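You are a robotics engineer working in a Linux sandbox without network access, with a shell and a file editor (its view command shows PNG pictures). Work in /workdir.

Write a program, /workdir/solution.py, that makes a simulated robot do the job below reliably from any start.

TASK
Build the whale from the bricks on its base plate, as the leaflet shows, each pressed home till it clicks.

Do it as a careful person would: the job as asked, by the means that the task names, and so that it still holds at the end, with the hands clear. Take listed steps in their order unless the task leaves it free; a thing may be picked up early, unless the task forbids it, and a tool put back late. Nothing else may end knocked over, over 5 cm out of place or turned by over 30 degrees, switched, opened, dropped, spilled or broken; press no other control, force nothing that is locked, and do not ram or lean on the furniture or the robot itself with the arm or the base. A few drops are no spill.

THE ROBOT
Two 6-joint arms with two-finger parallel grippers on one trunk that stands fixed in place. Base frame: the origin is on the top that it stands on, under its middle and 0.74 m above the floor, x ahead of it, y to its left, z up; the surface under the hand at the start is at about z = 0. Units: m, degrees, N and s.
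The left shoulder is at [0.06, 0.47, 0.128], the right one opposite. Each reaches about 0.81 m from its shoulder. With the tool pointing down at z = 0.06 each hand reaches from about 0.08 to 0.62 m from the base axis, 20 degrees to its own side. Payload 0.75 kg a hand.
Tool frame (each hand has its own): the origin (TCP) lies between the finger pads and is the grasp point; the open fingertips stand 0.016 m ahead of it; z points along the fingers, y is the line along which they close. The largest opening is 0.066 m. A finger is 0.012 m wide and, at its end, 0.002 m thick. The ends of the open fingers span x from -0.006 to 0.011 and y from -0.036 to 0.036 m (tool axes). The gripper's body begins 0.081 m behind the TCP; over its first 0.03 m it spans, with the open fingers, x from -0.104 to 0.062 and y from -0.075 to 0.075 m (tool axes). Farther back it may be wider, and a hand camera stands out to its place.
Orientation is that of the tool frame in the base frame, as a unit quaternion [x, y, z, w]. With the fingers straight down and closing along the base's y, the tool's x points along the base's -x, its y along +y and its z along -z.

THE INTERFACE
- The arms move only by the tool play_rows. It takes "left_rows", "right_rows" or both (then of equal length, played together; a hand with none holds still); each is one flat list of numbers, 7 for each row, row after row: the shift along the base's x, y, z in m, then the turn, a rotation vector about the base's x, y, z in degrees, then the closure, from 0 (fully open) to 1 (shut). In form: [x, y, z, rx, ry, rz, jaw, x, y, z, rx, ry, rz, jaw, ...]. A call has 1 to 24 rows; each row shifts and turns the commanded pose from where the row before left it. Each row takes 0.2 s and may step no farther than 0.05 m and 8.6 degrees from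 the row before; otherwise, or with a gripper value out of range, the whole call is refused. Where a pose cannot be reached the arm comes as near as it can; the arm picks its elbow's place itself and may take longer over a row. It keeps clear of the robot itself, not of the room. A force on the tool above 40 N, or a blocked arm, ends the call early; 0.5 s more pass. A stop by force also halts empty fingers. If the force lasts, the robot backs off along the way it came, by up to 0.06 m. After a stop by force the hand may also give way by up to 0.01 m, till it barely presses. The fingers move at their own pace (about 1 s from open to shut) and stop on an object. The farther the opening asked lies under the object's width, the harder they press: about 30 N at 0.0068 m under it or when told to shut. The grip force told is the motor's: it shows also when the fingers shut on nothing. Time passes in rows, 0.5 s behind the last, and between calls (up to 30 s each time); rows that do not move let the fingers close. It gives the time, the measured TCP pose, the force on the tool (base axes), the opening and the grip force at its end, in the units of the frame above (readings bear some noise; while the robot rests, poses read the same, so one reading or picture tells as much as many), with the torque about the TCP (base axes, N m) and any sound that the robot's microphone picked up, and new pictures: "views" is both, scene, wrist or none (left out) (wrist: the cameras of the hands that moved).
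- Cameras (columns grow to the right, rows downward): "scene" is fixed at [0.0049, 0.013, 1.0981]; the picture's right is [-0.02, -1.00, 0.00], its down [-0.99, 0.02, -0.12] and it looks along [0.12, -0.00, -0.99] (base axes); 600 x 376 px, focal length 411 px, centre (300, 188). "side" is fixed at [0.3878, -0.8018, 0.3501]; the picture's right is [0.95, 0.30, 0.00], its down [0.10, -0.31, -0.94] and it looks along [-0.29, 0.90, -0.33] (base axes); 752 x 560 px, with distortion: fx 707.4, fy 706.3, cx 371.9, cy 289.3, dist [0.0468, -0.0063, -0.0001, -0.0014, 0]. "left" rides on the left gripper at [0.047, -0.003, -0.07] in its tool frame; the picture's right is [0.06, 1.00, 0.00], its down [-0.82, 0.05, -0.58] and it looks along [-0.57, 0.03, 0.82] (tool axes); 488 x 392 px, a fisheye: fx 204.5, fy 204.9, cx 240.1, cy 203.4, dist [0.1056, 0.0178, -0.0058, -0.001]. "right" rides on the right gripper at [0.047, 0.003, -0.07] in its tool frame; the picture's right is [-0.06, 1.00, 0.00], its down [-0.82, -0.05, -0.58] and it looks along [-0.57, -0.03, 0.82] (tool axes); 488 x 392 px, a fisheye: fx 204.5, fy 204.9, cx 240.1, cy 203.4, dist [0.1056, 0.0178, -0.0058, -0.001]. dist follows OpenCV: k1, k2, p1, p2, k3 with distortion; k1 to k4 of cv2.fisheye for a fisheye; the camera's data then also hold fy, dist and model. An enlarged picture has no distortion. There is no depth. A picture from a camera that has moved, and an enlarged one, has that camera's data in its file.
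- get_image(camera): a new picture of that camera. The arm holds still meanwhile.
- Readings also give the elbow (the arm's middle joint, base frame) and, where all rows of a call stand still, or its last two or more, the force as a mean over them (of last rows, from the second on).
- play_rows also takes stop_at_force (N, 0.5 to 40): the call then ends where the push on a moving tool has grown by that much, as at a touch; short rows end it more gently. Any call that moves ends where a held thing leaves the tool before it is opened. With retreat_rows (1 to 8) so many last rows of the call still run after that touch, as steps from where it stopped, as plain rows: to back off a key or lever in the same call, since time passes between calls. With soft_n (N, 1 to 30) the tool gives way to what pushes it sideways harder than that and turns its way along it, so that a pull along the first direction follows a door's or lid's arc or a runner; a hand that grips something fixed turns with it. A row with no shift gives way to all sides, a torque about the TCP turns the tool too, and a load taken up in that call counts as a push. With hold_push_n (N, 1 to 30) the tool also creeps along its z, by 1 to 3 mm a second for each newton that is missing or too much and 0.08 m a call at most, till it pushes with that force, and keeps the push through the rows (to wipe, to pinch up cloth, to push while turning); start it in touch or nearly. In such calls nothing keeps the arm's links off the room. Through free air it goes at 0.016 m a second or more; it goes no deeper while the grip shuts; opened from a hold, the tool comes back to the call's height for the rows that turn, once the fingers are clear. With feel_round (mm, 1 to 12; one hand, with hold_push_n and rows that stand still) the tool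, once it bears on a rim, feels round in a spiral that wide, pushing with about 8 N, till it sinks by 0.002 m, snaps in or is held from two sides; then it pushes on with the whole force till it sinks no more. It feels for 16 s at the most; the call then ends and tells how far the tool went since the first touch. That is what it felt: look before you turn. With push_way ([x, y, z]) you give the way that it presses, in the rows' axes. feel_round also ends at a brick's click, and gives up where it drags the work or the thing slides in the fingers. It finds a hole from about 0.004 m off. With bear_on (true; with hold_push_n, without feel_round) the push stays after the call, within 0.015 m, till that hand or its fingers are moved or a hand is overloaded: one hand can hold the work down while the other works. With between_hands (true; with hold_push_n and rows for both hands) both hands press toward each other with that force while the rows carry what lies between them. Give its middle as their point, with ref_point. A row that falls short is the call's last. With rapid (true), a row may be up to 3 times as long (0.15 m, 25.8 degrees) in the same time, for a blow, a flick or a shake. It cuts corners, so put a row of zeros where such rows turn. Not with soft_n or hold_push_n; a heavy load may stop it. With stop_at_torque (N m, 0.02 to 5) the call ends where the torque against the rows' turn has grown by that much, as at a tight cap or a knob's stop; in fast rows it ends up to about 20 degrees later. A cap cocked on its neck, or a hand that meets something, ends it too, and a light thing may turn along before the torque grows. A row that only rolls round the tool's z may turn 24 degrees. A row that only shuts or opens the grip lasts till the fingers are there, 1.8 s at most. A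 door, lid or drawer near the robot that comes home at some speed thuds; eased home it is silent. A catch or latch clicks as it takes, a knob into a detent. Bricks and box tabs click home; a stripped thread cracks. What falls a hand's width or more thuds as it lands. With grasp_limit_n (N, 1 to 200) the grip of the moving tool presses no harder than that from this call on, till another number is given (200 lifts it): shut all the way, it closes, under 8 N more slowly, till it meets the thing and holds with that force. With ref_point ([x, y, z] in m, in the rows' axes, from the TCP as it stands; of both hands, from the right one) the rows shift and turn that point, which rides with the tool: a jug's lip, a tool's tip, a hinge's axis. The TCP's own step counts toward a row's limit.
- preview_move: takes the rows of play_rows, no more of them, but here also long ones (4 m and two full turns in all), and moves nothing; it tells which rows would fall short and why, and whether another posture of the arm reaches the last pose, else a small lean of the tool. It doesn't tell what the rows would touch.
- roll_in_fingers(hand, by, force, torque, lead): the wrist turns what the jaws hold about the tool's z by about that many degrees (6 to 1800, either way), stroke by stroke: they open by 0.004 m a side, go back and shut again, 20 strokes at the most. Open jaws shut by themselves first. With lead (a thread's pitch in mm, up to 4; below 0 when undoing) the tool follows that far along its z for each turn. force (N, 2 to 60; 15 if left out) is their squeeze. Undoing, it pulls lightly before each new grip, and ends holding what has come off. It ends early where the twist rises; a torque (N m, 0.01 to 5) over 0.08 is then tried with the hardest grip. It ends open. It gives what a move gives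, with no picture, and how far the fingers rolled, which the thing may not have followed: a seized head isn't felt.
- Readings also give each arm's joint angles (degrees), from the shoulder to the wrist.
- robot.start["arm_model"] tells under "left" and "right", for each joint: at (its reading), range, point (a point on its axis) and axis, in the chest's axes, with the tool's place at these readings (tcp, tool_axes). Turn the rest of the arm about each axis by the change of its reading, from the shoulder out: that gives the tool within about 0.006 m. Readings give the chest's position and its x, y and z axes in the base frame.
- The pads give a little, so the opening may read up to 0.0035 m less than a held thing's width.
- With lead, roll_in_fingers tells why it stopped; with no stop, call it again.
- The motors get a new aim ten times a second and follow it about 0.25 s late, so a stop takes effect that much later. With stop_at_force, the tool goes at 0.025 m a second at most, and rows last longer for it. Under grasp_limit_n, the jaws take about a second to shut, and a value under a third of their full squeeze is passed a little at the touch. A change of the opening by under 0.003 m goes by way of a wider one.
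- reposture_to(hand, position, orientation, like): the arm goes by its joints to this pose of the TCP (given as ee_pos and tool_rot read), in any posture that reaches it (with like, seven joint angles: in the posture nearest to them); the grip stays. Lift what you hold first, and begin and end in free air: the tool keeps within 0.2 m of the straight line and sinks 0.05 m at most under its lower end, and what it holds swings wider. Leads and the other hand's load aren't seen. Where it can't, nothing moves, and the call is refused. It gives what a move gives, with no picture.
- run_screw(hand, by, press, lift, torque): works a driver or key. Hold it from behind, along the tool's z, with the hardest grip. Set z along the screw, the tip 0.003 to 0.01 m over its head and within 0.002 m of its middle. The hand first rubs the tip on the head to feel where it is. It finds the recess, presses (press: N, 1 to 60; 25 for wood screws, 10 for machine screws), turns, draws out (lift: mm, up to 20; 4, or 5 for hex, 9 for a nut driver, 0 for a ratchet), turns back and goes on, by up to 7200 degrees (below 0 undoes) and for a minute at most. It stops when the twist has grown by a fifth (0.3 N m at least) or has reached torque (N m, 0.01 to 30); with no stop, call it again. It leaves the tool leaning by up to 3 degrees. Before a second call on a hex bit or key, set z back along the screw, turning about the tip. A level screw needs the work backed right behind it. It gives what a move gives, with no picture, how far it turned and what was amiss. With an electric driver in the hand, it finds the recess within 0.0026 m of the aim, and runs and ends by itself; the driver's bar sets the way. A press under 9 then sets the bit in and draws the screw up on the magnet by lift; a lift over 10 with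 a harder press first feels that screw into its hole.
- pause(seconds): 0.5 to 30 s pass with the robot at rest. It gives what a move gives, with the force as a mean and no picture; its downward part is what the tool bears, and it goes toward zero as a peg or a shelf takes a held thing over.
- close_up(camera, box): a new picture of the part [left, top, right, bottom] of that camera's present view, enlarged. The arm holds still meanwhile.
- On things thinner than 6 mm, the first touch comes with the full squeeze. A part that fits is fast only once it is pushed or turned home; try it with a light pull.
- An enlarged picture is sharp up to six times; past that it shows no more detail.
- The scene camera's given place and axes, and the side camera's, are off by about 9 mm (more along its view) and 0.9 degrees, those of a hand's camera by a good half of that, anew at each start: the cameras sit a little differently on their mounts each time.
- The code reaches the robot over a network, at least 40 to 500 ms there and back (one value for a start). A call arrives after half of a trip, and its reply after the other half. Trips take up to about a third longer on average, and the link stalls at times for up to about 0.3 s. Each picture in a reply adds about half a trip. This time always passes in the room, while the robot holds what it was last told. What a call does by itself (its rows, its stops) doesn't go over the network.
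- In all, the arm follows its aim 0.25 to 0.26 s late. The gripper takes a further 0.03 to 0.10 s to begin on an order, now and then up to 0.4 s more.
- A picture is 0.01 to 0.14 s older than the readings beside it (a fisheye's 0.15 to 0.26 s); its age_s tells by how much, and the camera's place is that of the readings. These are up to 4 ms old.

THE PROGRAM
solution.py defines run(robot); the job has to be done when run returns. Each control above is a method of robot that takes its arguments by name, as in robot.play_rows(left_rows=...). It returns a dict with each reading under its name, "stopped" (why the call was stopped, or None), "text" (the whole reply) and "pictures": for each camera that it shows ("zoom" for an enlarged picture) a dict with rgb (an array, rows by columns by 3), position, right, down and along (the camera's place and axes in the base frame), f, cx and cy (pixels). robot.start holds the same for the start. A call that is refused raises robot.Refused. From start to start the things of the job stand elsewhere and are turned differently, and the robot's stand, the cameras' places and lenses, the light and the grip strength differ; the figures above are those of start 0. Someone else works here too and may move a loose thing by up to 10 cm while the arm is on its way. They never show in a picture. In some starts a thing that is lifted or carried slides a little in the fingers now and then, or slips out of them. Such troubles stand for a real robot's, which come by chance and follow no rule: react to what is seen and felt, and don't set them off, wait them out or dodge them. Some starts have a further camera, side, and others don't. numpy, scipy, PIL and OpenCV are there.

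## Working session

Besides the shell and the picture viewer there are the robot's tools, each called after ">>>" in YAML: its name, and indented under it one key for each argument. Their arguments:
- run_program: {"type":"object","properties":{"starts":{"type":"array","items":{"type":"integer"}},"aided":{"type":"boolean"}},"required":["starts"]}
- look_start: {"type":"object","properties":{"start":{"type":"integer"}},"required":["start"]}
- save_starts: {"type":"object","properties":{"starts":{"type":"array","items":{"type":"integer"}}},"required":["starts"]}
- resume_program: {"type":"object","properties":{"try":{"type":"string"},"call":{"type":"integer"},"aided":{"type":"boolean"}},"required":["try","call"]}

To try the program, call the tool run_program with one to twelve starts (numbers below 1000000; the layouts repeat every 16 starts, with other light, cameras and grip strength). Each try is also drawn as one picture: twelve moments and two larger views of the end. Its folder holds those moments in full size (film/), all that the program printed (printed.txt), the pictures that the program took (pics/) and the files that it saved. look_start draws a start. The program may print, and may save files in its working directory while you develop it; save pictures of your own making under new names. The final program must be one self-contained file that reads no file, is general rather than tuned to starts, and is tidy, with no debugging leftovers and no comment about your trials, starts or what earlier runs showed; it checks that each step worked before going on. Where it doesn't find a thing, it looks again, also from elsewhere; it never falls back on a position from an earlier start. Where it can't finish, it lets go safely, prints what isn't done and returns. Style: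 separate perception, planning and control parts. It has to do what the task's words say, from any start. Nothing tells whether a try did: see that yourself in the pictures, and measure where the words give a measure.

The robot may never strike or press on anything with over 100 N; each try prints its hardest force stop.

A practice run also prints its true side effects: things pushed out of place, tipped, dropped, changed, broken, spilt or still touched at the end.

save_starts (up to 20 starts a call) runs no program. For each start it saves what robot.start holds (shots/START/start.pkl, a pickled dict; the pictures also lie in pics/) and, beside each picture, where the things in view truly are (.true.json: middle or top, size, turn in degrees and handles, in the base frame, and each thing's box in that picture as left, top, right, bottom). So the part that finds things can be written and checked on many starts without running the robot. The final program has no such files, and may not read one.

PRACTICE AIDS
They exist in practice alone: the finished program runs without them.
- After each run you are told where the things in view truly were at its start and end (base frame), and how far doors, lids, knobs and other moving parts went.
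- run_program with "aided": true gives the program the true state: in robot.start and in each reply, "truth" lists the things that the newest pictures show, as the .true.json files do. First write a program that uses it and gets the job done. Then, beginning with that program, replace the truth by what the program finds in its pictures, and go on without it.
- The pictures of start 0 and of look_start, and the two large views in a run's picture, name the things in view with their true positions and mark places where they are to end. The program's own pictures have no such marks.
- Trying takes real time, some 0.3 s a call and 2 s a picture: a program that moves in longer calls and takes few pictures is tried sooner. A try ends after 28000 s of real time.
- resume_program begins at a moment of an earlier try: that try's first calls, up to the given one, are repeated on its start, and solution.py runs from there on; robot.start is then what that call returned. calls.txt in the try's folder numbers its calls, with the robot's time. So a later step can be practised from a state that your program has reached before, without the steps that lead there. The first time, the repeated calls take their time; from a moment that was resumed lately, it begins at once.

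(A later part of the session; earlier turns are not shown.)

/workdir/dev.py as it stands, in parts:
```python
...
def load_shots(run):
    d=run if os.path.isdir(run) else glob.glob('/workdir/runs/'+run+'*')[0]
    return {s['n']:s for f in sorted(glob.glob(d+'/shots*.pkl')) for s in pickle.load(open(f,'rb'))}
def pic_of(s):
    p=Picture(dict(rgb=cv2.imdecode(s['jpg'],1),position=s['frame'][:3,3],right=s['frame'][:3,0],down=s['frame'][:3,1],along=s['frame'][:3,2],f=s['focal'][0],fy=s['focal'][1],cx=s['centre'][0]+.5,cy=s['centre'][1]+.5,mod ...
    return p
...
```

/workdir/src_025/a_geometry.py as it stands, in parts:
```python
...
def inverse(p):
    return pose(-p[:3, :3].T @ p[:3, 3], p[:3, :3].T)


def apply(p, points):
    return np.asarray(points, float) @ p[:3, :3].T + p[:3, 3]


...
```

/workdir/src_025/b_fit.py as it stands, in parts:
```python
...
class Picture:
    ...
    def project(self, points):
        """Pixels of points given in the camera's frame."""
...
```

>>> run_program:
  starts: [64,65,66,69,70,73,74,75,76,77,78,79]

```text
start 64: the program ran to its end; ended at 681 s after 376 calls; force stops 0; side effects: none; picture: runs/028_start64/film.png
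truly, at the start (base frame, m): light green base plate middle [0.243, 0.08, 0.013], turned -110.0 degrees; white two-by-four brick middle [0.048, 0.12, 0.012], turned -106.0 degrees; white two-by-three brick middle [0.362, 0.142, 0.02], turned 29.0 degrees; grey two-by-six building plate middle [0.086, -0.153, 0.005], turned -95.0 degrees; red two-by-two building plate middle [0.339, -0.309, 0.013], turned -118.0 degrees; blue two-by-four building plate middle [-0.009, 0.251, 0.005], turned -97.0 degrees; blue two-by-four brick middle [0.364, -0.056, 0.02], turned 171.0 degrees; blue two-by-two sloped brick middle [0.227, 0.47, 0.012], turned -90.0 degrees; blue two-by-two brick middle [0.184, -0.264, 0.02], turned -56.0 degrees; grey two-by-four building plate middle [0.218, 0.29, 0.013], turned -92.0 degrees; blue two-by-two sloped brick middle [0.374, 0.296, 0.02], turned -88.0 degrees; light blue round brick middle [0.062, 0.198, 0.012], turned -91.0 degrees; white round plate middle [0.118, -0.012, 0.005], turned 130.0 degrees; building board middle [0.285, 0.02, 0.007], turned -90.0 degrees; whale leaflet middle [0.557, 0.018, 0.133], turned -89.0 degrees
truly, at the end (base frame, m): light green base plate middle [0.242, 0.083, 0.013], turned -111.0 degrees; white two-by-four brick middle [0.23, 0.053, 0.026], turned -111.0 degrees; white two-by-three brick middle [0.25, 0.105, 0.026], turned 69.0 degrees; grey two-by-six building plate middle [0.236, 0.068, 0.039], turned -21.0 degrees; blue two-by-four building plate middle [0.253, 0.112, 0.039], turned -111.0 degrees; blue two-by-four brick middle [0.23, 0.053, 0.052], turned 69.0 degrees; blue two-by-two sloped brick middle [0.225, 0.038, 0.071], turned -111.0 degrees; blue two-by-two brick middle [0.259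, 0.127, 0.052], turned -21.0 degrees; grey two-by-four building plate middle [0.259, 0.127, 0.064], turned -21.0 degrees; blue two-by-two sloped brick middle [0.248, 0.098, 0.052], turned 69.0 degrees; light blue round brick middle [0.236, 0.068, 0.071], turned -111.0 degrees; white round plate middle [0.236, 0.068, 0.084], turned 69.0 degrees
Setback: the white 2x3 brick is no longer where it was
The whale is built.
clock 681.1

start 65: the program ran to its end; ended at 913 s after 503 calls; force stops 0; side effects: none; picture: runs/028_start65/film.png
truly, at the start (base frame, m): light green base plate middle [0.318, -0.103, 0.013], turned -91.0 degrees; white two-by-four brick middle [0.108, 0.148, 0.012], turned 65.0 degrees; white two-by-three brick middle [0.382, 0.014, 0.02], turned 176.0 degrees; grey two-by-six building plate middle [0.245, -0.34, 0.013], turned -84.0 degrees; red two-by-two building plate middle [0.354, -0.247, 0.013], turned 114.0 degrees; blue two-by-four building plate middle [0.434, 0.115, 0.013], turned 111.0 degrees; blue two-by-four brick middle [0.423, -0.198, 0.02], turned 162.0 degrees; blue two-by-two sloped brick middle [0.321, 0.011, 0.02], turned 176.0 degrees; blue two-by-two brick middle [0.18, -0.046, 0.012], turned 82.0 degrees; grey two-by-four building plate middle [0.376, 0.25, 0.013], turned -5.0 degrees; blue two-by-two sloped brick middle [0.229, -0.204, 0.02], turned 103.0 degrees; light blue round brick middle [0.147, 0.328, 0.012], turned -168.0 degrees; white round plate middle [0.121, -0.288, 0.005], turned -135.0 degrees; building board middle [0.335, -0.1, 0.007], turned -90.0 degrees; whale leaflet middle [0.598, -0.076, 0.133], turned -92.0 degrees
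truly, at the end (base frame, m): light green base plate middle [0.317, -0.098, 0.013], turned -91.0 degrees; white two-by-four brick middle [0.317, -0.066, 0.026], turned 89.0 degrees; white two-by-three brick middle [0.316, -0.122, 0.026], turned 89.0 degrees; grey two-by-six building plate middle [0.317, -0.082, 0.039], turned 179.0 degrees; red two-by-two building plate middle [0.317, -0.05, 0.039], turned 179.0 degrees; blue two-by-four building plate middle [0.316, -0.13, 0.039], turned 89.0 degrees; blue two-by-four brick middle [0.317, -0.066, 0.052], turned 89.0 degrees; blue two-by-two sloped brick middle [0.317, -0.05, 0.071], turned 89.0 degrees; blue two-by-two brick middle [0.316, -0.146, 0.052], turned 179.0 degrees; grey two-by-four building plate middle [0.316, -0.146, 0.064], turned 179.0 degrees; blue two-by-two sloped brick middle [0.316, -0.114, 0.052], turned -91.0 degrees; light blue round brick middle [0.317, -0.082, 0.071], turned 179.0 degrees; white round plate middle [0.317, -0.082, 0.084], turned -91.0 degrees; building board middle [0.335, -0.1, 0.007], turned -90.0 degrees
Setback: the blue sloped brick is not seated
The whale is built.
clock 912.9

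start 66: the program ran to its end; ended at 606 s after 318 calls; force stops 0; side effects: none; picture: runs/028_start66/film.png
truly, at the start (base frame, m): light green base plate middle [0.304, 0.008, 0.013], turned 175.0 degrees; white two-by-four brick middle [0.121, 0.157, 0.012], turned 130.0 degrees; white two-by-three brick middle [0.358, 0.122, 0.02], turned 169.0 degrees; grey two-by-six building plate middle [0.14, -0.087, 0.005], turned -146.0 degrees; red two-by-two building plate middle [0.18, 0.003, 0.005], turned -161.0 degrees; blue two-by-four building plate middle [0.363, 0.479, 0.005], turned 8.0 degrees; blue two-by-four brick middle [0.093, -0.245, 0.012], turned -120.0 degrees; blue two-by-two sloped brick middle [0.169, 0.373, 0.012], turned -115.0 degrees; blue two-by-two brick middle [0.317, -0.313, 0.02], turned 30.0 degrees; grey two-by-four building plate middle [0.268, 0.155, 0.013], turned -154.0 degrees; blue two-by-two sloped brick middle [0.405, 0.371, 0.02], turned -152.0 degrees; light blue round brick middle [0.414, 0.186, 0.02], turned -172.0 degrees; white round plate middle [0.405, -0.291, 0.013], turned 135.0 degrees; building board middle [0.335, 0.02, 0.007], turned -90.0 degrees; whale leaflet middle [0.599, 0.012, 0.133], turned -92.0 degrees
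truly, at the end (base frame, m): light green base plate middle [0.302, 0.008, 0.013], turned 174.0 degrees; white two-by-four brick middle [0.27, 0.012, 0.026], turned 174.0 degrees; white two-by-three brick middle [0.326, 0.006, 0.026], turned 174.0 degrees; grey two-by-six building plate middle [0.286, 0.01, 0.039], turned -96.0 degrees; red two-by-two building plate middle [0.254, 0.014, 0.039], turned -6.0 degrees; blue two-by-four building plate middle [0.334, 0.005, 0.039], turned 174.0 degrees; blue two-by-four brick middle [0.27, 0.012, 0.052], turned 174.0 degrees; blue two-by-two sloped brick middle [0.254, 0.014, 0.071], turned 174.0 degrees; blue two-by-two brick middle [0.349, 0.003, 0.052], turned -6.0 degrees; grey two-by-four building plate middle [0.349, 0.003, 0.065], turned 84.0 degrees; blue two-by-two sloped brick middle [0.318, 0.007, 0.052], turned -7.0 degrees; light blue round brick middle [0.286, 0.01, 0.071], turned -96.0 degrees; white round plate middle [0.286, 0.01, 0.084], turned 84.0 degrees
The whale is built.
clock 606.4

start 69: the program ran to its end; ended at 1506 s after 606 calls; force stops 0; side effects: none; picture: runs/028_start69/film.png
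truly, at the start (base frame, m): light green base plate middle [0.374, -0.121, 0.013], turned 57.0 degrees; white two-by-four brick middle [0.394, 0.16, 0.02], turned -1.0 degrees; white two-by-three brick middle [0.36, 0.279, 0.02], turned -117.0 degrees; grey two-by-six building plate middle [0.162, -0.348, 0.005], turned -118.0 degrees; red two-by-two building plate middle [0.136, 0.002, 0.005], turned 106.0 degrees; blue two-by-four building plate middle [0.247, 0.067, 0.013], turned -2.0 degrees; blue two-by-four brick middle [0.353, -0.399, 0.02], turned 159.0 degrees; blue two-by-two sloped brick middle [0.164, 0.189, 0.012], turned 52.0 degrees; blue two-by-two brick middle [0.092, -0.181, 0.012], turned 95.0 degrees; grey two-by-four building plate middle [0.235, 0.396, 0.005], turned 166.0 degrees; blue two-by-two sloped brick middle [0.26, 0.136, 0.02], turned 10.0 degrees; light blue round brick middle [0.33, 0.048, 0.02], turned -90.0 degrees; white round plate middle [0.283, -0.333, 0.013], turned -141.0 degrees
truly, at the end (base frame, m): light green base plate middle [0.374, -0.121, 0.013], turned 57.0 degrees; white two-by-four brick middle [0.391, -0.094, 0.026], turned -123.0 degrees; white two-by-three brick middle [0.361, -0.141, 0.026], turned -123.0 degrees; grey two-by-six building plate middle [0.382, -0.107, 0.039], turned 147.0 degrees; red two-by-two building plate middle [0.052, -0.006, 0.005], turned 113.0 degrees; blue two-by-four building plate middle [0.356, -0.148, 0.039], turned 57.0 degrees; blue two-by-four brick middle [0.353, -0.399, 0.02], turned 159.0 degrees; blue two-by-two sloped brick middle [0.164, 0.189, 0.012], turned 52.0 degrees; blue two-by-two brick middle [0.092, -0.181, 0.012], turned 95.0 degrees; grey two-by-four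 building plate middle [0.235, 0.396, 0.005], turned 166.0 degrees; blue two-by-two sloped brick middle [0.26, 0.136, 0.02], turned 10.0 degrees; light blue round brick middle [0.33, 0.048, 0.02], turned -90.0 degrees; white round plate middle [0.283, -0.333, 0.013], turned -141.0 degrees; building board middle [0.335, -0.08, 0.007], turned -90.0 degrees; whale leaflet middle [0.614, -0.084, 0.133], turned -89.0 degrees
Setback: no red 2x2 plate can be taken

start 70: the program ran to its end; ended at 709 s after 384 calls; force stops 0; side effects: none; picture: runs/028_start70/film.png
truly, at the start (base frame, m): light green base plate middle [0.3, -0.035, 0.013], turned -132.0 degrees; white two-by-four brick middle [0.391, 0.239, 0.02], turned 85.0 degrees; white two-by-three brick middle [0.333, 0.336, 0.02], turned 39.0 degrees; grey two-by-six building plate middle [0.325, -0.334, 0.013], turned -66.0 degrees; red two-by-two building plate middle [0.113, 0.018, 0.005], turned 35.0 degrees; blue two-by-four building plate middle [0.18, 0.051, 0.013], turned -91.0 degrees; blue two-by-four brick middle [0.179, -0.347, 0.02], turned -95.0 degrees; blue two-by-two sloped brick middle [0.254, 0.437, 0.012], turned 4.0 degrees; blue two-by-two brick middle [0.253, -0.196, 0.02], turned 25.0 degrees; grey two-by-four building plate middle [0.338, 0.156, 0.013], turned 61.0 degrees; blue two-by-two sloped brick middle [0.026, 0.232, 0.012], turned -47.0 degrees; light blue round brick middle [0.035, 0.075, 0.012], turned -90.0 degrees; white round plate middle [0.38, -0.211, 0.013], turned 83.0 degrees; building board middle [0.285, -0.03, 0.007], turned -90.0 degrees; whale leaflet middle [0.546, -0.033, 0.133], turned -92.0 degrees
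truly, at the end (base frame, m): light green base plate middle [0.298, -0.04, 0.013], turned -132.0 degrees; white two-by-four brick middle [0.277, -0.064, 0.026], turned 48.0 degrees; white two-by-three brick middle [0.314, -0.022, 0.026], turned -132.0 degrees; grey two-by-six building plate middle [0.287, -0.052, 0.039], turned -42.0 degrees; red two-by-two building plate middle [0.266, -0.076, 0.039], turned 48.0 degrees; blue two-by-four building plate middle [0.32, -0.016, 0.039], turned -132.0 degrees; blue two-by-four brick middle [0.277, -0.064, 0.052], turned -132.0 degrees; blue two-by-two sloped brick middle [0.309, -0.028, 0.052], turned 48.0 degrees; blue two-by-two brick middle [0.33, -0.005, 0.052], turned 48.0 degrees; grey two-by-four building plate middle [0.33, -0.005, 0.065], turned 138.0 degrees; blue two-by-two sloped brick middle [0.266, -0.076, 0.071], turned -132.0 degrees; light blue round brick middle [0.287, -0.052, 0.071], turned 138.0 degrees; white round plate middle [0.287, -0.052, 0.084], turned 48.0 degrees
The whale is built.
clock 709.2

start 73: the program ran to its end; ended at 749 s after 393 calls; force stops 0; side effects: none; picture: runs/028_start73/film.png
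truly, at the start (base frame, m): light green base plate middle [0.368, 0.058, 0.013], turned -29.0 degrees; white two-by-four brick middle [0.239, 0.484, 0.012], turned 5.0 degrees; white two-by-three brick middle [0.234, 0.244, 0.02], turned 155.0 degrees; grey two-by-six building plate middle [0.404, -0.185, 0.013], turned 12.0 degrees; red two-by-two building plate middle [0.423, -0.109, 0.013], turned -21.0 degrees; blue two-by-four building plate middle [0.488, 0.469, 0.005], turned -167.0 degrees; blue two-by-four brick middle [0.31, -0.102, 0.02], turned -20.0 degrees; blue two-by-two sloped brick middle [0.403, 0.371, 0.02], turned -48.0 degrees; blue two-by-two brick middle [0.358, -0.335, 0.02], turned 13.0 degrees; grey two-by-four building plate middle [0.32, 0.361, 0.013], turned 143.0 degrees; blue two-by-two sloped brick middle [0.116, 0.162, 0.012], turned -23.0 degrees; light blue round brick middle [0.406, 0.207, 0.02], turned 35.0 degrees; white round plate middle [0.088, -0.125, 0.005], turned -87.0 degrees; building board middle [0.335, 0.02, 0.007], turned -90.0 degrees; whale leaflet middle [0.608, 0.043, 0.133], turned -92.0 degrees
truly, at the end (base frame, m): light green base plate middle [0.365, 0.064, 0.013], turned -29.0 degrees; white two-by-four brick middle [0.337, 0.079, 0.026], turned -29.0 degrees; white two-by-three brick middle [0.386, 0.052, 0.026], turned 151.0 degrees; grey two-by-six building plate middle [0.351, 0.071, 0.039], turned 61.0 degrees; red two-by-two building plate middle [0.323, 0.087, 0.039], turned -29.0 degrees; blue two-by-four building plate middle [0.393, 0.048, 0.039], turned 151.0 degrees; blue two-by-four brick middle [0.337, 0.079, 0.052], turned 151.0 degrees; blue two-by-two sloped brick middle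 [0.379, 0.055, 0.052], turned -29.0 degrees; blue two-by-two brick middle [0.407, 0.04, 0.052], turned 150.0 degrees; grey two-by-four building plate middle [0.407, 0.04, 0.064], turned 61.0 degrees; blue two-by-two sloped brick middle [0.323, 0.087, 0.071], turned 151.0 degrees; light blue round brick middle [0.351, 0.071, 0.071], turned 61.0 degrees; white round plate middle [0.351, 0.071, 0.084], turned -29.0 degrees
The whale is built.
clock 748.7

start 74: the program ran to its end; ended at 803 s after 396 calls; force stops 0; side effects: none; picture: runs/028_start74/film.png
truly, at the start (base frame, m): light green base plate middle [0.327, 0.107, 0.013], turned -174.0 degrees; white two-by-four brick middle [0.242, 0.02, 0.02], turned -178.0 degrees; white two-by-three brick middle [0.252, 0.466, 0.012], turned -42.0 degrees; grey two-by-six building plate middle [0.272, -0.063, 0.013], turned 3.0 degrees; red two-by-two building plate middle [0.351, -0.045, 0.013], turned -95.0 degrees; blue two-by-four building plate middle [0.357, 0.207, 0.013], turned -28.0 degrees; blue two-by-four brick middle [0.423, -0.266, 0.02], turned 5.0 degrees; blue two-by-two sloped brick middle [0.26, 0.306, 0.02], turned 105.0 degrees; blue two-by-two brick middle [0.353, -0.149, 0.02], turned -123.0 degrees; grey two-by-four building plate middle [0.419, 0.356, 0.013], turned -44.0 degrees; blue two-by-two sloped brick middle [0.385, 0.459, 0.012], turned 149.0 degrees; light blue round brick middle [0.108, 0.129, 0.012], turned 54.0 degrees; white round plate middle [0.304, -0.292, 0.013], turned -1.0 degrees; building board middle [0.339, 0.003, 0.007], turned -91.0 degrees; whale leaflet middle [0.605, 0.018, 0.133], turned -89.0 degrees
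truly, at the end (base frame, m): light green base plate middle [0.331, 0.108, 0.013], turned -175.0 degrees; white two-by-four brick middle [0.363, 0.111, 0.026], turned -175.0 degrees; white two-by-three brick middle [0.307, 0.106, 0.026], turned 5.0 degrees; grey two-by-six building plate middle [0.347, 0.109, 0.039], turned 95.0 degrees; red two-by-two building plate middle [0.378, 0.112, 0.039], turned -85.0 degrees; blue two-by-four building plate middle [0.299, 0.105, 0.039], turned 5.0 degrees; blue two-by-four brick middle [0.363, 0.111, 0.052], turned -175.0 degrees; blue two-by-two sloped brick middle [0.378, 0.112, 0.071], turned 5.0 degrees; blue two-by-two brick middle [0.283, 0.104, 0.052], turned 5.0 degrees; grey two-by-four building plate middle [0.283, 0.104, 0.065], turned -85.0 degrees; blue two-by-two sloped brick middle [0.315, 0.106, 0.052], turned -175.0 degrees; light blue round brick middle [0.347, 0.109, 0.071], turned -175.0 degrees; white round plate middle [0.347, 0.109, 0.084], turned -175.0 degrees
The whale is built.
clock 803.0

start 75: the program ran to its end; ended at 852 s after 418 calls; force stops 0; side effects: none; picture: runs/028_start75/film.png
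truly, at the start (base frame, m): light green base plate middle [0.373, -0.017, 0.013], turned 81.0 degrees; white two-by-four brick middle [0.227, 0.176, 0.02], turned -87.0 degrees; white two-by-three brick middle [0.085, 0.117, 0.012], turned -47.0 degrees; grey two-by-six building plate middle [0.15, -0.149, 0.005], turned 145.0 degrees; red two-by-two building plate middle [0.259, 0.089, 0.013], turned 172.0 degrees; blue two-by-four building plate middle [0.215, 0.495, 0.005], turned -110.0 degrees; blue two-by-four brick middle [0.142, -0.036, 0.012], turned -22.0 degrees; blue two-by-two sloped brick middle [0.428, 0.491, 0.012], turned 25.0 degrees; blue two-by-two brick middle [0.344, -0.333, 0.02], turned -139.0 degrees; grey two-by-four building plate middle [0.319, 0.368, 0.013], turned -105.0 degrees; blue two-by-two sloped brick middle [0.299, 0.269, 0.02], turned 97.0 degrees; light blue round brick middle [0.391, 0.147, 0.02], turned 121.0 degrees; white round plate middle [0.386, -0.24, 0.013], turned -52.0 degrees; building board middle [0.335, 0.02, 0.007], turned -90.0 degrees; whale leaflet middle [0.603, 0.027, 0.133], turned -87.0 degrees
truly, at the end (base frame, m): light green base plate middle [0.371, -0.02, 0.013], turned 82.0 degrees; white two-by-four brick middle [0.366, -0.052, 0.026], turned -98.0 degrees; white two-by-three brick middle [0.374, 0.004, 0.026], turned -99.0 degrees; grey two-by-six building plate middle [0.369, -0.036, 0.039], turned -8.0 degrees; red two-by-two building plate middle [0.364, -0.068, 0.039], turned 172.0 degrees; blue two-by-four building plate middle [0.376, 0.012, 0.039], turned 81.0 degrees; blue two-by-four brick middle [0.366, -0.052, 0.052], turned 82.0 degrees; blue two-by-two sloped brick middle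 [0.373, -0.004, 0.052], turned 81.0 degrees; blue two-by-two brick middle [0.378, 0.027, 0.052], turned -99.0 degrees; grey two-by-four building plate middle [0.378, 0.027, 0.065], turned -9.0 degrees; blue two-by-two sloped brick middle [0.364, -0.068, 0.071], turned -98.0 degrees; light blue round brick middle [0.368, -0.036, 0.071], turned 82.0 degrees; white round plate middle [0.368, -0.036, 0.084], turned -8.0 degrees
The whale is built.
clock 851.7

start 76: the program ran to its end; ended at 844 s after 396 calls; force stops 0; side effects: none; picture: runs/028_start76/film.png
truly, at the start (base frame, m): light green base plate middle [0.356, 0.009, 0.013], turned -84.0 degrees; white two-by-four brick middle [0.348, 0.184, 0.02], turned -51.0 degrees; white two-by-three brick middle [0.241, 0.358, 0.02], turned -108.0 degrees; grey two-by-six building plate middle [0.161, 0.004, 0.005], turned 74.0 degrees; red two-by-two building plate middle [0.128, 0.118, 0.005], turned 36.0 degrees; blue two-by-four building plate middle [0.26, 0.282, 0.013], turned -78.0 degrees; blue two-by-four brick middle [0.45, -0.11, 0.02], turned 77.0 degrees; blue two-by-two sloped brick middle [0.363, 0.428, 0.02], turned 69.0 degrees; blue two-by-two brick middle [0.425, -0.188, 0.02], turned 85.0 degrees; grey two-by-four building plate middle [0.07, 0.23, 0.005], turned 41.0 degrees; blue two-by-two sloped brick middle [0.153, 0.19, 0.012], turned -68.0 degrees; light blue round brick middle [0.417, 0.223, 0.02], turned 134.0 degrees; white round plate middle [0.213, -0.165, 0.015], turned 41.0 degrees; building board middle [0.342, 0.054, 0.007], turned -89.0 degrees; whale leaflet middle [0.612, 0.09, 0.133], turned -87.0 degrees
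truly, at the end (base frame, m): light green base plate middle [0.353, 0.01, 0.013], turned -85.0 degrees; white two-by-four brick middle [0.35, 0.042, 0.026], turned -85.0 degrees; white two-by-three brick middle [0.355, -0.014, 0.026], turned -85.0 degrees; grey two-by-six building plate middle [0.352, 0.026, 0.039], turned -175.0 degrees; red two-by-two building plate middle [0.349, 0.058, 0.039], turned 5.0 degrees; blue two-by-four building plate middle [0.356, -0.022, 0.039], turned -85.0 degrees; blue two-by-four brick middle [0.35, 0.042, 0.052], turned 95.0 degrees; blue two-by-two sloped brick middle [0.355, -0.006, 0.052], turned -85.0 degrees; blue two-by-two brick middle [0.358, -0.038, 0.052], turned 95.0 degrees; grey two-by-four building plate middle [0.357, -0.038, 0.065], turned 5.0 degrees; blue two-by-two sloped brick middle [0.349, 0.058, 0.071], turned 95.0 degrees; light blue round brick middle [0.352, 0.026, 0.071], turned 95.0 degrees; white round plate middle [0.352, 0.026, 0.084], turned 5.0 degrees
The whale is built.
clock 843.4

start 77: the program ran to its end; ended at 733 s after 419 calls; force stops 0; side effects: none; picture: runs/028_start77/film.png
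truly, at the start (base frame, m): light green base plate middle [0.326, -0.146, 0.013], turned 87.0 degrees; white two-by-four brick middle [0.09, 0.16, 0.012], turned 74.0 degrees; white two-by-three brick middle [0.318, 0.274, 0.02], turned -151.0 degrees; grey two-by-six building plate middle [0.124, -0.235, 0.005], turned 104.0 degrees; red two-by-two building plate middle [0.387, -0.349, 0.013], turned -89.0 degrees; blue two-by-four building plate middle [0.382, 0.41, 0.005], turned -109.0 degrees; blue two-by-four brick middle [0.308, -0.41, 0.02], turned -138.0 degrees; blue two-by-two sloped brick middle [0.261, 0.379, 0.012], turned 46.0 degrees; blue two-by-two brick middle [0.228, -0.038, 0.02], turned -88.0 degrees; grey two-by-four building plate middle [0.393, -0.016, 0.013], turned 64.0 degrees; blue two-by-two sloped brick middle [0.306, 0.215, 0.02], turned -100.0 degrees; light blue round brick middle [0.261, 0.136, 0.02], turned 32.0 degrees; white round plate middle [0.231, -0.435, 0.013], turned 79.0 degrees
truly, at the end (base frame, m): light green base plate middle [0.326, -0.143, 0.013], turned 87.0 degrees; white two-by-four brick middle [0.328, -0.111, 0.026], turned 87.0 degrees; white two-by-three brick middle [0.325, -0.167, 0.026], turned 87.0 degrees; grey two-by-six building plate middle [0.327, -0.127, 0.039], turned -3.0 degrees; red two-by-two building plate middle [0.328, -0.095, 0.039], turned -3.0 degrees; blue two-by-four building plate middle [0.324, -0.175, 0.039], turned 87.0 degrees; blue two-by-four brick middle [0.328, -0.111, 0.052], turned -93.0 degrees; blue two-by-two sloped brick middle [0.325, -0.159, 0.052], turned -93.0 degrees; blue two-by-two brick middle [0.323, -0.191, 0.052], turned -93.0 degrees; grey two-by-four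 building plate middle [0.323, -0.191, 0.064], turned -3.0 degrees; blue two-by-two sloped brick middle [0.329, -0.095, 0.071], turned 87.0 degrees; light blue round brick middle [0.327, -0.127, 0.071], turned -3.0 degrees; white round plate middle [0.327, -0.127, 0.084], turned 177.0 degrees
The whale is built.
clock 733.1

start 78: the program ran to its end; ended at 855 s after 459 calls; force stops 0; side effects: none; picture: runs/028_start78/film.png
truly, at the start (base frame, m): light green base plate middle [0.4, -0.047, 0.013], turned 94.0 degrees; white two-by-four brick middle [0.325, 0.157, 0.02], turned 8.0 degrees; white two-by-three brick middle [0.067, 0.148, 0.012], turned -121.0 degrees; grey two-by-six building plate middle [0.409, -0.246, 0.013], turned -113.0 degrees; red two-by-two building plate middle [0.351, -0.344, 0.013], turned -36.0 degrees; blue two-by-four building plate middle [0.432, 0.095, 0.013], turned 117.0 degrees; blue two-by-four brick middle [0.231, -0.243, 0.02], turned 105.0 degrees; blue two-by-two sloped brick middle [0.42, 0.183, 0.02], turned -69.0 degrees; blue two-by-two brick middle [0.169, 0.033, 0.012], turned 91.0 degrees; grey two-by-four building plate middle [0.144, 0.26, 0.005], turned 54.0 degrees; blue two-by-two sloped brick middle [0.243, -0.024, 0.02], turned 140.0 degrees; light blue round brick middle [0.329, 0.475, 0.012], turned 22.0 degrees; white round plate middle [0.312, -0.155, 0.013], turned 53.0 degrees; building board middle [0.335, 0.02, 0.007], turned -90.0 degrees; whale leaflet middle [0.606, 0.044, 0.133], turned -89.0 degrees
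truly, at the end (base frame, m): light green base plate middle [0.383, -0.092, 0.013], turned 95.0 degrees; white two-by-four brick middle [0.386, -0.124, 0.026], turned -85.0 degrees; white two-by-three brick middle [0.381, -0.069, 0.026], turned -85.0 degrees; grey two-by-six building plate middle [0.384, -0.108, 0.039], turned -175.0 degrees; red two-by-two building plate middle [0.387, -0.14, 0.039], turned 5.0 degrees; blue two-by-four building plate middle [0.38, -0.061, 0.039], turned 95.0 degrees; blue two-by-four brick middle [0.386, -0.124, 0.052], turned 95.0 degrees; blue two-by-two sloped brick middle [0.387, -0.14, 0.071], turned -85.0 degrees; blue two-by-two brick middle [0.379, -0.045, 0.052], turned 95.0 degrees; grey two-by-four building plate middle [0.379, -0.045, 0.064], turned 5.0 degrees; blue two-by-two sloped brick middle [0.381, -0.076, 0.052], turned 95.0 degrees; light blue round brick middle [0.384, -0.108, 0.071], turned -85.0 degrees; white round plate middle [0.384, -0.108, 0.084], turned 95.0 degrees
Setback: the blue 2x4 plate slipped out of the fingers
Setback: the right arm was stopped: stopped in row 8 (right hand): the held thing left the tool; the commanded pose is now the measured one
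The whale is built.
clock 855.2

start 79: the program ran to its end; ended at 553 s after 287 calls; force stops 1, the hardest at 53 N; side effects: none; picture: runs/028_start79/film.png
truly, at the start (base frame, m): light green base plate middle [0.273, 0.112, 0.013], turned -98.0 degrees; white two-by-four brick middle [0.364, 0.24, 0.02], turned 175.0 degrees; white two-by-three brick middle [0.394, 0.104, 0.02], turned 86.0 degrees; grey two-by-six building plate middle [0.264, -0.211, 0.013], turned 12.0 degrees; red two-by-two building plate middle [0.175, -0.097, 0.013], turned -54.0 degrees; blue two-by-four building plate middle [0.032, 0.169, 0.005], turned 117.0 degrees; blue two-by-four brick middle [0.18, -0.005, 0.02], turned 91.0 degrees; blue two-by-two sloped brick middle [0.326, 0.554, 0.012], turned 57.0 degrees; blue two-by-two brick middle [0.231, -0.287, 0.02], turned 36.0 degrees; grey two-by-four building plate middle [0.239, 0.244, 0.013], turned 17.0 degrees; blue two-by-two sloped brick middle [0.312, -0.054, 0.02], turned -27.0 degrees; light blue round brick middle [0.183, 0.316, 0.02], turned -168.0 degrees; white round plate middle [0.24, -0.042, 0.013], turned -178.0 degrees; building board middle [0.284, 0.069, 0.007], turned -90.0 degrees; whale leaflet middle [0.539, 0.069, 0.133], turned -91.0 degrees
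truly, at the end (base frame, m): light green base plate middle [0.271, 0.331, 0.026], turned -29.0 degrees; white two-by-four brick middle [0.301, 0.316, 0.035], turned -29.0 degrees; white two-by-three brick middle [0.252, 0.343, 0.041], turned 151.0 degrees; grey two-by-six building plate middle [0.288, 0.324, 0.049], turned -119.0 degrees; red two-by-two building plate middle [0.317, 0.31, 0.05], turned -117.0 degrees; blue two-by-four building plate middle [0.247, 0.347, 0.054], turned 151.0 degrees; blue two-by-four brick middle [0.18, -0.005, 0.02], turned 91.0 degrees; blue two-by-two sloped brick middle [0.326, 0.554, 0.012], turned 57.0 degrees; blue two-by-two brick middle [0.231, -0.288, 0.02], turned 36.0 degrees; grey two-by-four building plate middle [0.234, 0.249, 0.013], turned 37.0 degrees; blue two-by-two sloped brick middle [0.312, -0.054, 0.02], turned -27.0 degrees; light blue round brick middle [0.179, 0.315, 0.02], turned -168.0 degrees; white round plate middle [0.24, -0.042, 0.013], turned -178.0 degrees
Setback: the red 2x2 plate is not seated
Setback: the left arm was stopped: stopped in row 6 (left hand): the force on the tool passed its limit at 53 N (the readings are from after the stop); the commanded pose is now the measured one
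Setback: the base plate is not where it was
Setback: the red 2x2 plate is no longer where it was
Setback: the red 2x2 plate is no longer where it was
Setback: the red 2x2 plate is no longer where it was
Stopped: too many setbacks
Not placed: red 2x2 plate, blue 2x4 brick, blue sloped brick, blue 2x2 brick, grey 2x4 plate, blue sloped brick, light blue round brick, white round plate
clock 552.6
```

```bash
cd /workdir; cat lg.sh; awk '/STEP 4/,0' runs/028_start79/log.txt | grep -v "follow\|^ *[0-9]* *#" | cut -c1-190 | head -90
```

```text
#!/bin/bash
# usage: lg.sh run_startN [pattern]  -> condensed log
grep -E "${2:-STEP|lies|heard|SURE|SETBACK|plan|put down|press}" runs/$1/log.txt | sed 's/  */ /g' | cut -c1-${3:-130}
  292 ==== STEP 4 red 2x2 plate
  292 travel left (300 479 200.0 y-0 t0.0)
  299 travel right (176 -102 66.4 y35 t20.0)
  305 rim (0.5 -0.0 0.0 | 0.0 0.0 0.0)
  305 scan [red 2x2 plate 1.60 (180 -96 6.8 y36 t0.4)]
  305 plan right open 0.042 centred True direct False
  308 take 0.71 (-0.1 0.9 0.9 | -0.6 -0.3 -0.2) [ 0.72  0.23  0.08 -0.79 -1.85 -0.53] leeway 223
  311 grip 30.4 (-0.1 1.1 -0.4 | 0.4 -0.1 -0.2)
  313   held 0.69 slid (1.1 -0.1 -0.1 | 0.4 0.2 0.1) at [ 0.52 -0.09  3.09]
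  313 put down (112 -64 0.0 y0 t0.0)
  313 travel right (113 -64 48.5 y0 t0.1)
  317   held 0.68 slid (-0.2 0.0 0.1 | 0.1 -0.2 -0.1) at [ 0.36 -0.06  3.2 ]
  317 rim (0.0 0.0 0.0 | 0.0 0.0 0.0)
  317 scan []
  322   press 2 F [-0.5 -0.4  8.1] click False
  326 travel right (300 -479 200.0 y-0 t0.0)
  332 travel left (111 -62 66.4 y0 t0.0)
  339 rim (-3.0 0.0 0.0 | 0.0 0.0 0.0)
  339 scan [red 2x2 plate 1.85 (112 -61 0.3 y0 t0.3)]
  339 plan left open 0.046 centred True direct True
  342 take 0.74 (-0.1 0.2 -0.6 | -0.3 -0.3 -0.2) [-0.09 -0.06  0.12 -0.1   0.03  4.01] leeway 356
  345 grip 30.9 (-0.3 0.2 0.7 | -0.1 0.1 -0.1)
  347   held 0.64 slid (-0.0 0.0 -0.3 | 0.3 -0.3 -0.0) at [0.23 0.04 1.85]
  347 travel left (267 63 60.1 y-98 t0.5)
  353   held 0.65 slid (-0.2 0.1 0.3 | -0.5 0.2 -0.2) at [0.07 0.11 2.17]
  353 hover 0.66 False (1.0 -0.6 -0.1 | -0.1 0.1 0.1) [-0.1  -0.08  0.14 -0.09  0.07  4.04]
  353 lies (0.8 1.1 25.3 | 0.1 0.4 0.2) aside 1.45
  357   held 0.60 slid (0.2 -0.0 -0.2 | 0.1 0.1 0.0) at [0.24 0.09 1.92]
  357   base 0.57 moved (0.9 -0.0 0.4 | 0.0 -0.2 -0.1)
  357 lies (3.6 -1.1 9.5 | -0.2 -0.9 0.2) aside 3.78
  359   hop way [ 0.    0.64  0.   -0.85  0.34  0.17] left [-0.01 -0.07 -0.01 -0.15  0.23  0.12] F [ 0.4 -2.2  8.3]
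  359   held 0.56 slid (-0.1 0.0 0.1 | -0.0 0.1 -0.1) at [0.15 0.1  2.01]
  359   base 0.58 moved (-0.7 -0.0 -0.6 | -0.1 0.1 0.0)
  359 lies (1.2 0.9 3.7 | 0.1 0.2 -0.0) aside 1.44
  362   press 18 F [-0.9  2.1 24.3] click False
  364   press 33 F [ 1.6 -0.9 31.9] click False
  369   base 0.60 moved (-2.9 -0.3 0.2 | 0.0 0.0 -0.4)
  369 lies (1.0 1.1 3.7 | -0.8 0.3 0.3) aside 1.59
  369 SURE 0.60 gap 3.8 click False
  375   hop way [ 0.    0.66  0.    0.07 -0.21 -0.12] left [ 0.04 -0.07  0.19 -0.1   0.12  0.31] F [-0.8  2.4  6. ]
  377   press 22 F [-2.9  6.2 26.1] click False
  381   base 0.62 moved (-0.1 -0.2 -0.2 | -0.0 -0.0 0.0)
  381 lies (1.1 1.2 3.7 | -0.9 0.2 -0.1) aside 1.70
  381 SURE 0.61 gap 3.8 click False
  387   hop way [ 0.    0.7   0.    0.23 -0.   -0.11] left [-0.06  0.02  0.13 -0.04 -0.11 -0.24] F [-1.7  3.2  7.4]
  389   press 28 F [-0.1  0.  35.6] click False
  393   base 0.61 moved (-0.1 -0.0 0.1 | 0.0 0.0 0.0)
  393 lies (0.8 1.0 3.8 | -0.6 -0.2 0.4) aside 1.38
  393 SURE 0.59 gap 3.9 click False
  393 SETBACK the red 2x2 plate is not seated
  398 rim (0.0 0.0 0.0 | 0.0 0.0 0.0)
  398 scan [white round plate 1.43 (240 -42 9.2 y91 t0.7), blue sloped brick 1.66 (312 -59 5.3 y-27 t0.4)]
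  398 travel left (265 62 75.6 y-99 t0.0)
  401 stray 0.79 (275 126 34.9 y81 t2.1) 16 [((0,), np.float64(0.7893508826704931), 95)]
  401 lies (-64.1 0.1 1.3 | 0.3 2.1 -0.1) aside 64.10
  401 travel left (275 126 66.9 y-99 t0.3)
  409 take 0.62 (-1.2 -0.4 -0.6 | -1.3 0.5 0.3) [-0.1  -0.08  0.14 -0.09  0.07  4.04] leeway 232
  412 grip 30.5 (1.2 0.3 -0.4 | -0.1 -0.1 0.1)
  414   held 0.50 slid (0.0 0.1 0.3 | -0.0 -0.4 -0.2) at [0.61 0.13 3.88]
  414 put down (352 20 8.0 y120 t0.0)
  414 travel left (352 20 49.3 y-60 t1.6)
  419   held 0.45 slid (-0.8 -0.1 0.8 | 0.8 -2.4 0.3) at [-0.24  0.01  4.64]
  419 rim (3.0 -0.0 0.0 | 0.0 0.0 0.0)
  419 scan []
  431 put down (340 260 8.0 y150 t0.0)
  431 travel left (340 260 50.0 y-30 t1.0)
  435   held 0.46 slid (0.8 0.4 -2.1 | -2.9 -0.2 -0.1) at [0.52 0.36 2.57]
  435 rim (0.5 -0.0 0.0 | 0.0 0.0 0.0)
  435 scan []
  445 put down (304 308 8.0 y150 t0.0)
  445 travel left (304 307 48.0 y-30 t2.5)
  448   held 0.46 slid (2.5 -0.3 -10.5 | -0.2 0.4 -0.2) at [ 3.04  0.11 -7.95]
  448 rim (0.0 0.0 0.0 | 0.0 0.0 0.0)
  448 scan []
  455 put down (256 344 8.0 y150 t0.0)
  455 travel left (258 342 46.2 y-30 t2.6)
  458   held 0.50 slid (0.7 0.1 -2.8 | 3.4 0.2 0.5) at [  3.71   0.21 -10.78]
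  458 rim (0.0 0.0 0.0 | 0.0 0.0 0.0)
  458 scan []
  463 SETBACK the left arm was stopped: stopped in row 6 (left hand): the force on the tool passed its limit at 53 N (the readings are from after the stop); the commanded pose is now the mea
  469 rim (0.0 0.0 0.0 | 0.0 0.0 0.0)
  469 scan []
  469 travel left (266 339 66.4 y-45 t0.0)
  472 stray 0.00 (240 365 140.0 y-131 t34.3) 0 [((0,), 0.0, 0), ((20,), 0.0, 0), ((40, 90), 0.0, 0), ((65, 180), 0.0, 0)]
  472 travel left (265 63 75.6 y-99 t0.0)
  476 travel left (274 130 100.0 y-94 t0.0)
  480 travel left (300 479 200.0 y-0 t0.0)
  487 scene board 0.78 (285 72 0.0 y-90 t0.0) base 0.35 (272 110 8.0 y-99 t0.0) [blue 2x4 brick 1.81 (182 -8 7.6 y91 t0.5), ? 0.00 (304 308 8.0 y0 t0.0), blue sloped brick 1.21 (324 553 -2.3
  487 SETBACK the base plate is not where it was
  487 travel left (266 339 66.4 y-45 t0.0)
```

View /workdir/runs/028_start64/film.png

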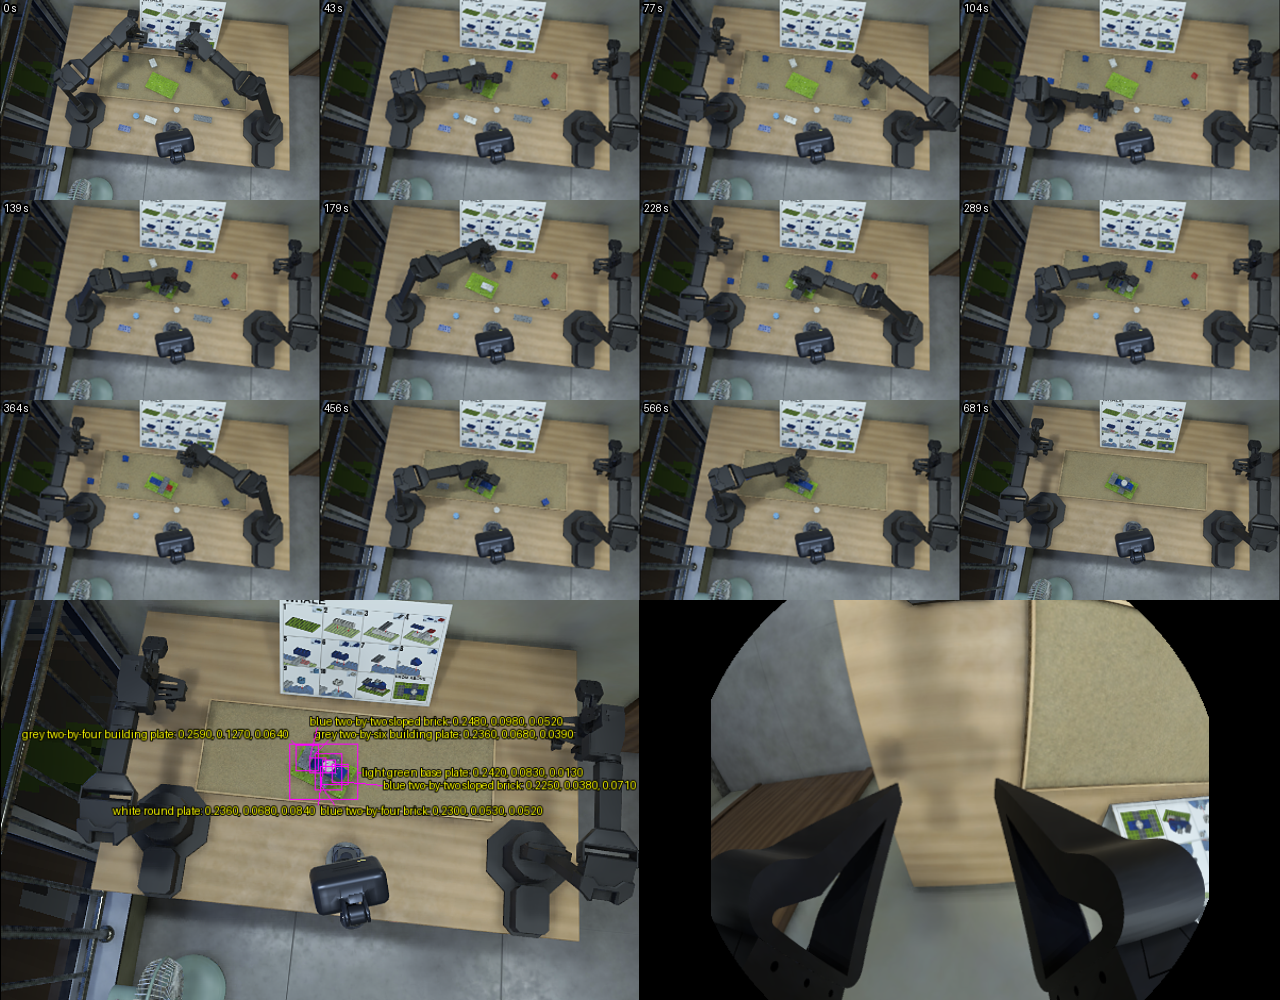

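```bash
cd /workdir && awk '/STEP 4/,0' runs/028_start69/log.txt | grep -v "follow\|rim" | cut -c1-230 | head -90
```

```text
  366 ==== STEP 4 red 2x2 plate
  366 travel right (141 -4 66.4 y107 t0.0)
  371   #50 scan
  371 scan []
  371 travel right (300 -479 200.0 y-0 t0.0)
  380   #51 scene
  380 scene board 0.77 (339 -78 0.0 y-90 t0.0) base 0.63 (383 -124 8.0 y56 t0.0) [blue 2x4 brick 1.89 (357 -404 9.3 y157 t0.7), grey 2x4 plate 2.03 (236 392 2.8 y167 t1.7), blue sloped brick 1.65 (168 183 -2.4 y52 t0.9), blue slop
  380 travel right (100 -188 66.4 y96 t0.0)
  416   #52 scan
  416 scan [blue 2x2 brick 1.78 (98 -179 -2.1 y4 t0.5)]
  416 travel right (300 -479 200.0 y-0 t0.0)
  423   #53 scene
  423 scene board 0.77 (339 -78 0.0 y-90 t0.0) base 0.63 (383 -124 8.0 y56 t0.0) [blue 2x4 brick 1.89 (357 -404 9.3 y157 t0.7), blue 2x2 brick 1.78 (98 -179 -2.1 y4 t0.5), grey 2x4 plate 2.03 (236 392 2.8 y167 t1.7), blue sloped b
  423 travel left (220 470 130.0 y-0 t0.0)
  448   #54 scan
  448 scan []
  448 travel left (300 479 200.0 y-0 t0.0)
  454 travel right (220 -470 130.0 y-0 t0.0)
  456   #55 scan
  456 scan []
  456 travel right (400 -460 130.0 y-0 t0.0)
  463   #56 scan
  463 scan [blue 2x4 brick 1.82 (358 -401 9.2 y157 t0.7)]
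  463 travel right (360 -220 130.0 y45 t0.0)
  469   #57 scan
  469 scan []
  469 travel right (300 -479 200.0 y-0 t0.0)
  474 travel left (280 50 130.0 y-45 t0.0)
  479   #58 scan
  479 scan [light blue round brick 1.67 (341 44 8.6 y-1 t1.0), blue sloped brick 1.68 (273 134 7.0 y8 t0.9)]
  479 travel left (300 479 200.0 y-0 t0.0)
  487 travel right (70 -240 130.0 y90 t0.0)
  492   #59 scan
  492 scan [blue 2x2 brick 1.52 (99 -179 -4.1 y4 t0.1)]
  492 travel right (240 -260 130.0 y45 t0.0)
  497   #60 scan
  497 scan [white round plate 1.79 (286 -334 9.1 y37 t0.1)]
  497 travel right (286 -334 66.4 y37 t0.0)
  501   #61 scan
  501 scan [white round plate 1.82 (287 -334 8.1 y37 t0.7)]
  501 travel right (300 -479 200.0 y-0 t0.0)
  505   #62 scene
  505 scene board 0.77 (339 -78 0.0 y-90 t0.0) base 0.63 (383 -124 8.0 y56 t0.0) [blue 2x4 brick 1.82 (358 -401 9.2 y157 t0.7), blue 2x2 brick 1.52 (99 -179 -4.1 y4 t0.1), white round plate 1.82 (287 -334 8.1 y37 t0.7), grey 2x4 p
  505 travel left (220 470 130.0 y-0 t0.0)
  532   #63 scan
  532 scan []
  532 travel left (300 479 200.0 y-0 t0.0)
  537 travel right (220 -470 130.0 y-0 t0.0)
  540   #64 scan
  540 scan []
  540 travel right (400 -460 130.0 y-0 t0.0)
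  547   #65 scan
  547 scan [blue 2x4 brick 1.81 (358 -401 9.4 y157 t0.8)]
  547 travel right (360 -220 130.0 y45 t0.0)
  553   #66 scan
  553 scan []
  553 travel right (300 -479 200.0 y-0 t0.0)
  557 travel left (280 50 130.0 y-45 t0.0)
  563   #67 scan
  563 scan [light blue round brick 1.68 (341 44 8.8 y-1 t0.9), blue sloped brick 1.67 (273 134 6.9 y8 t1.1)]
  563 travel left (300 479 200.0 y-0 t0.0)
  570 travel right (70 -240 130.0 y90 t0.0)
  575   #68 scan
  575 scan [blue 2x2 brick 1.53 (99 -178 -4.1 y4 t0.2)]
  575 travel right (240 -260 130.0 y45 t0.0)
  581   #69 scan
  581 scan [white round plate 1.78 (287 -335 8.6 y37 t0.1)]
  581 travel right (130 -70 130.0 y90 t0.0)
  586   #70 scan
  586 scan [~red 2x2 plate 1.24 (62 -2 -2.7 y22 t0.4)]
  586 travel right (300 -479 200.0 y-0 t0.0)
  595 travel left (62 -2 66.4 y-0 t0.0)
  603   #71 scan
  603 scan []
  603 travel left (300 479 200.0 y-0 t0.0)
  611   #72 scene
  611 scene board 0.77 (339 -78 0.0 y-90 t0.0) base 0.63 (383 -124 8.0 y56 t0.0) [blue 2x4 brick 1.81 (358 -401 9.4 y157 t0.8), blue 2x2 brick 1.53 (99 -178 -4.1 y4 t0.2), white round plate 1.78 (287 -335 8.6 y37 t0.1), grey 2x4 p
  611 travel left (220 470 130.0 y-0 t0.0)
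  638   #73 scan
  638 scan []
  638 travel left (300 479 200.0 y-0 t0.0)
  644 travel right (220 -470 130.0 y-0 t0.0)
  646   #74 scan
  646 scan []
  646 travel right (400 -460 130.0 y-0 t0.0)
  653   #75 scan
  653 scan [blue 2x4 brick 1.81 (358 -401 9.5 y157 t0.8)]
  653 travel right (360 -220 130.0 y45 t0.0)
  659   #76 scan
  659 scan []
```

View /workdir/runs/028_start69/film.png

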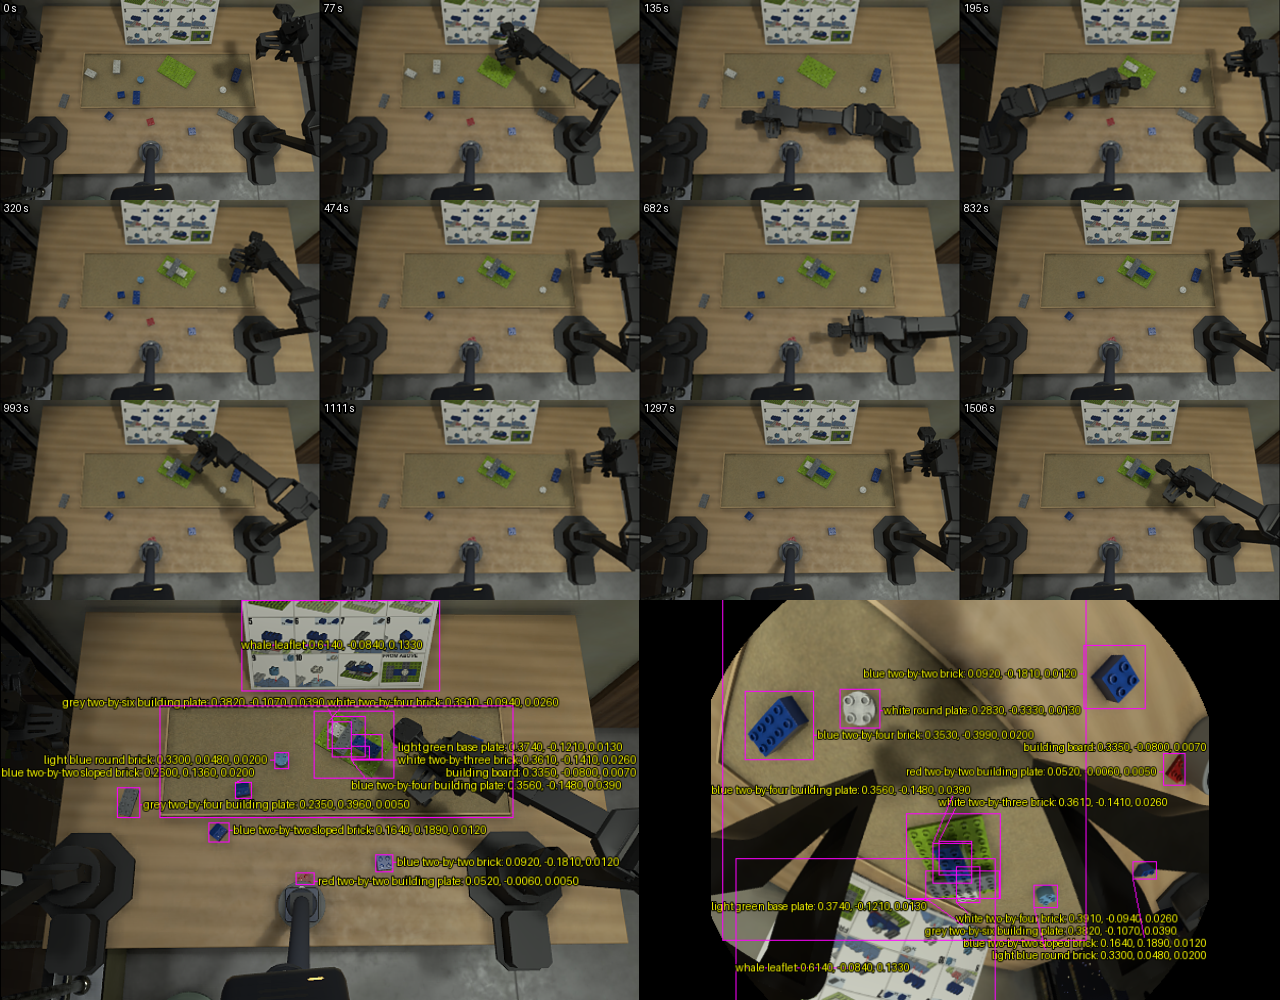

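```bash
cd /workdir && cat vs.py && python3 vs.py 480 3 028_start69:50,70,71 && python3 - <<'EOF'
from dev import *
S=load_shots('028_start69');p=pic_of(S[72])
c=p.project(apply(inverse(p.frame),(0.05,0,0))).astype(int)
im=p.rgb[c[1]-130:c[1]+130,c[0]-160:c[0]+160]
a=cv2.imread('v/l.png');b=cv2.resize(im,(640,520),interpolation=cv2.INTER_CUBIC)[:,:,::-1]
b=np.pad(b,((0,0),(0,a.shape[1]-640),(0,0)))
cv2.imwrite('v/l.png',np.vstack([a,b]))
EOF
```

```text
from dev import *
import sys
# usage: vs.py size cols run:n,n,n run:n ...   (n negative -> no overlay)
size,cols=int(sys.argv[1]),int(sys.argv[2]);ims=[]
for a in sys.argv[3:]:
    r,ns=a.split(':');S=load_shots(r)
    ims+=[render(S[abs(int(n))],size,n[0]!='-') for n in ns.split(',')]
sheet(ims,cols)
```

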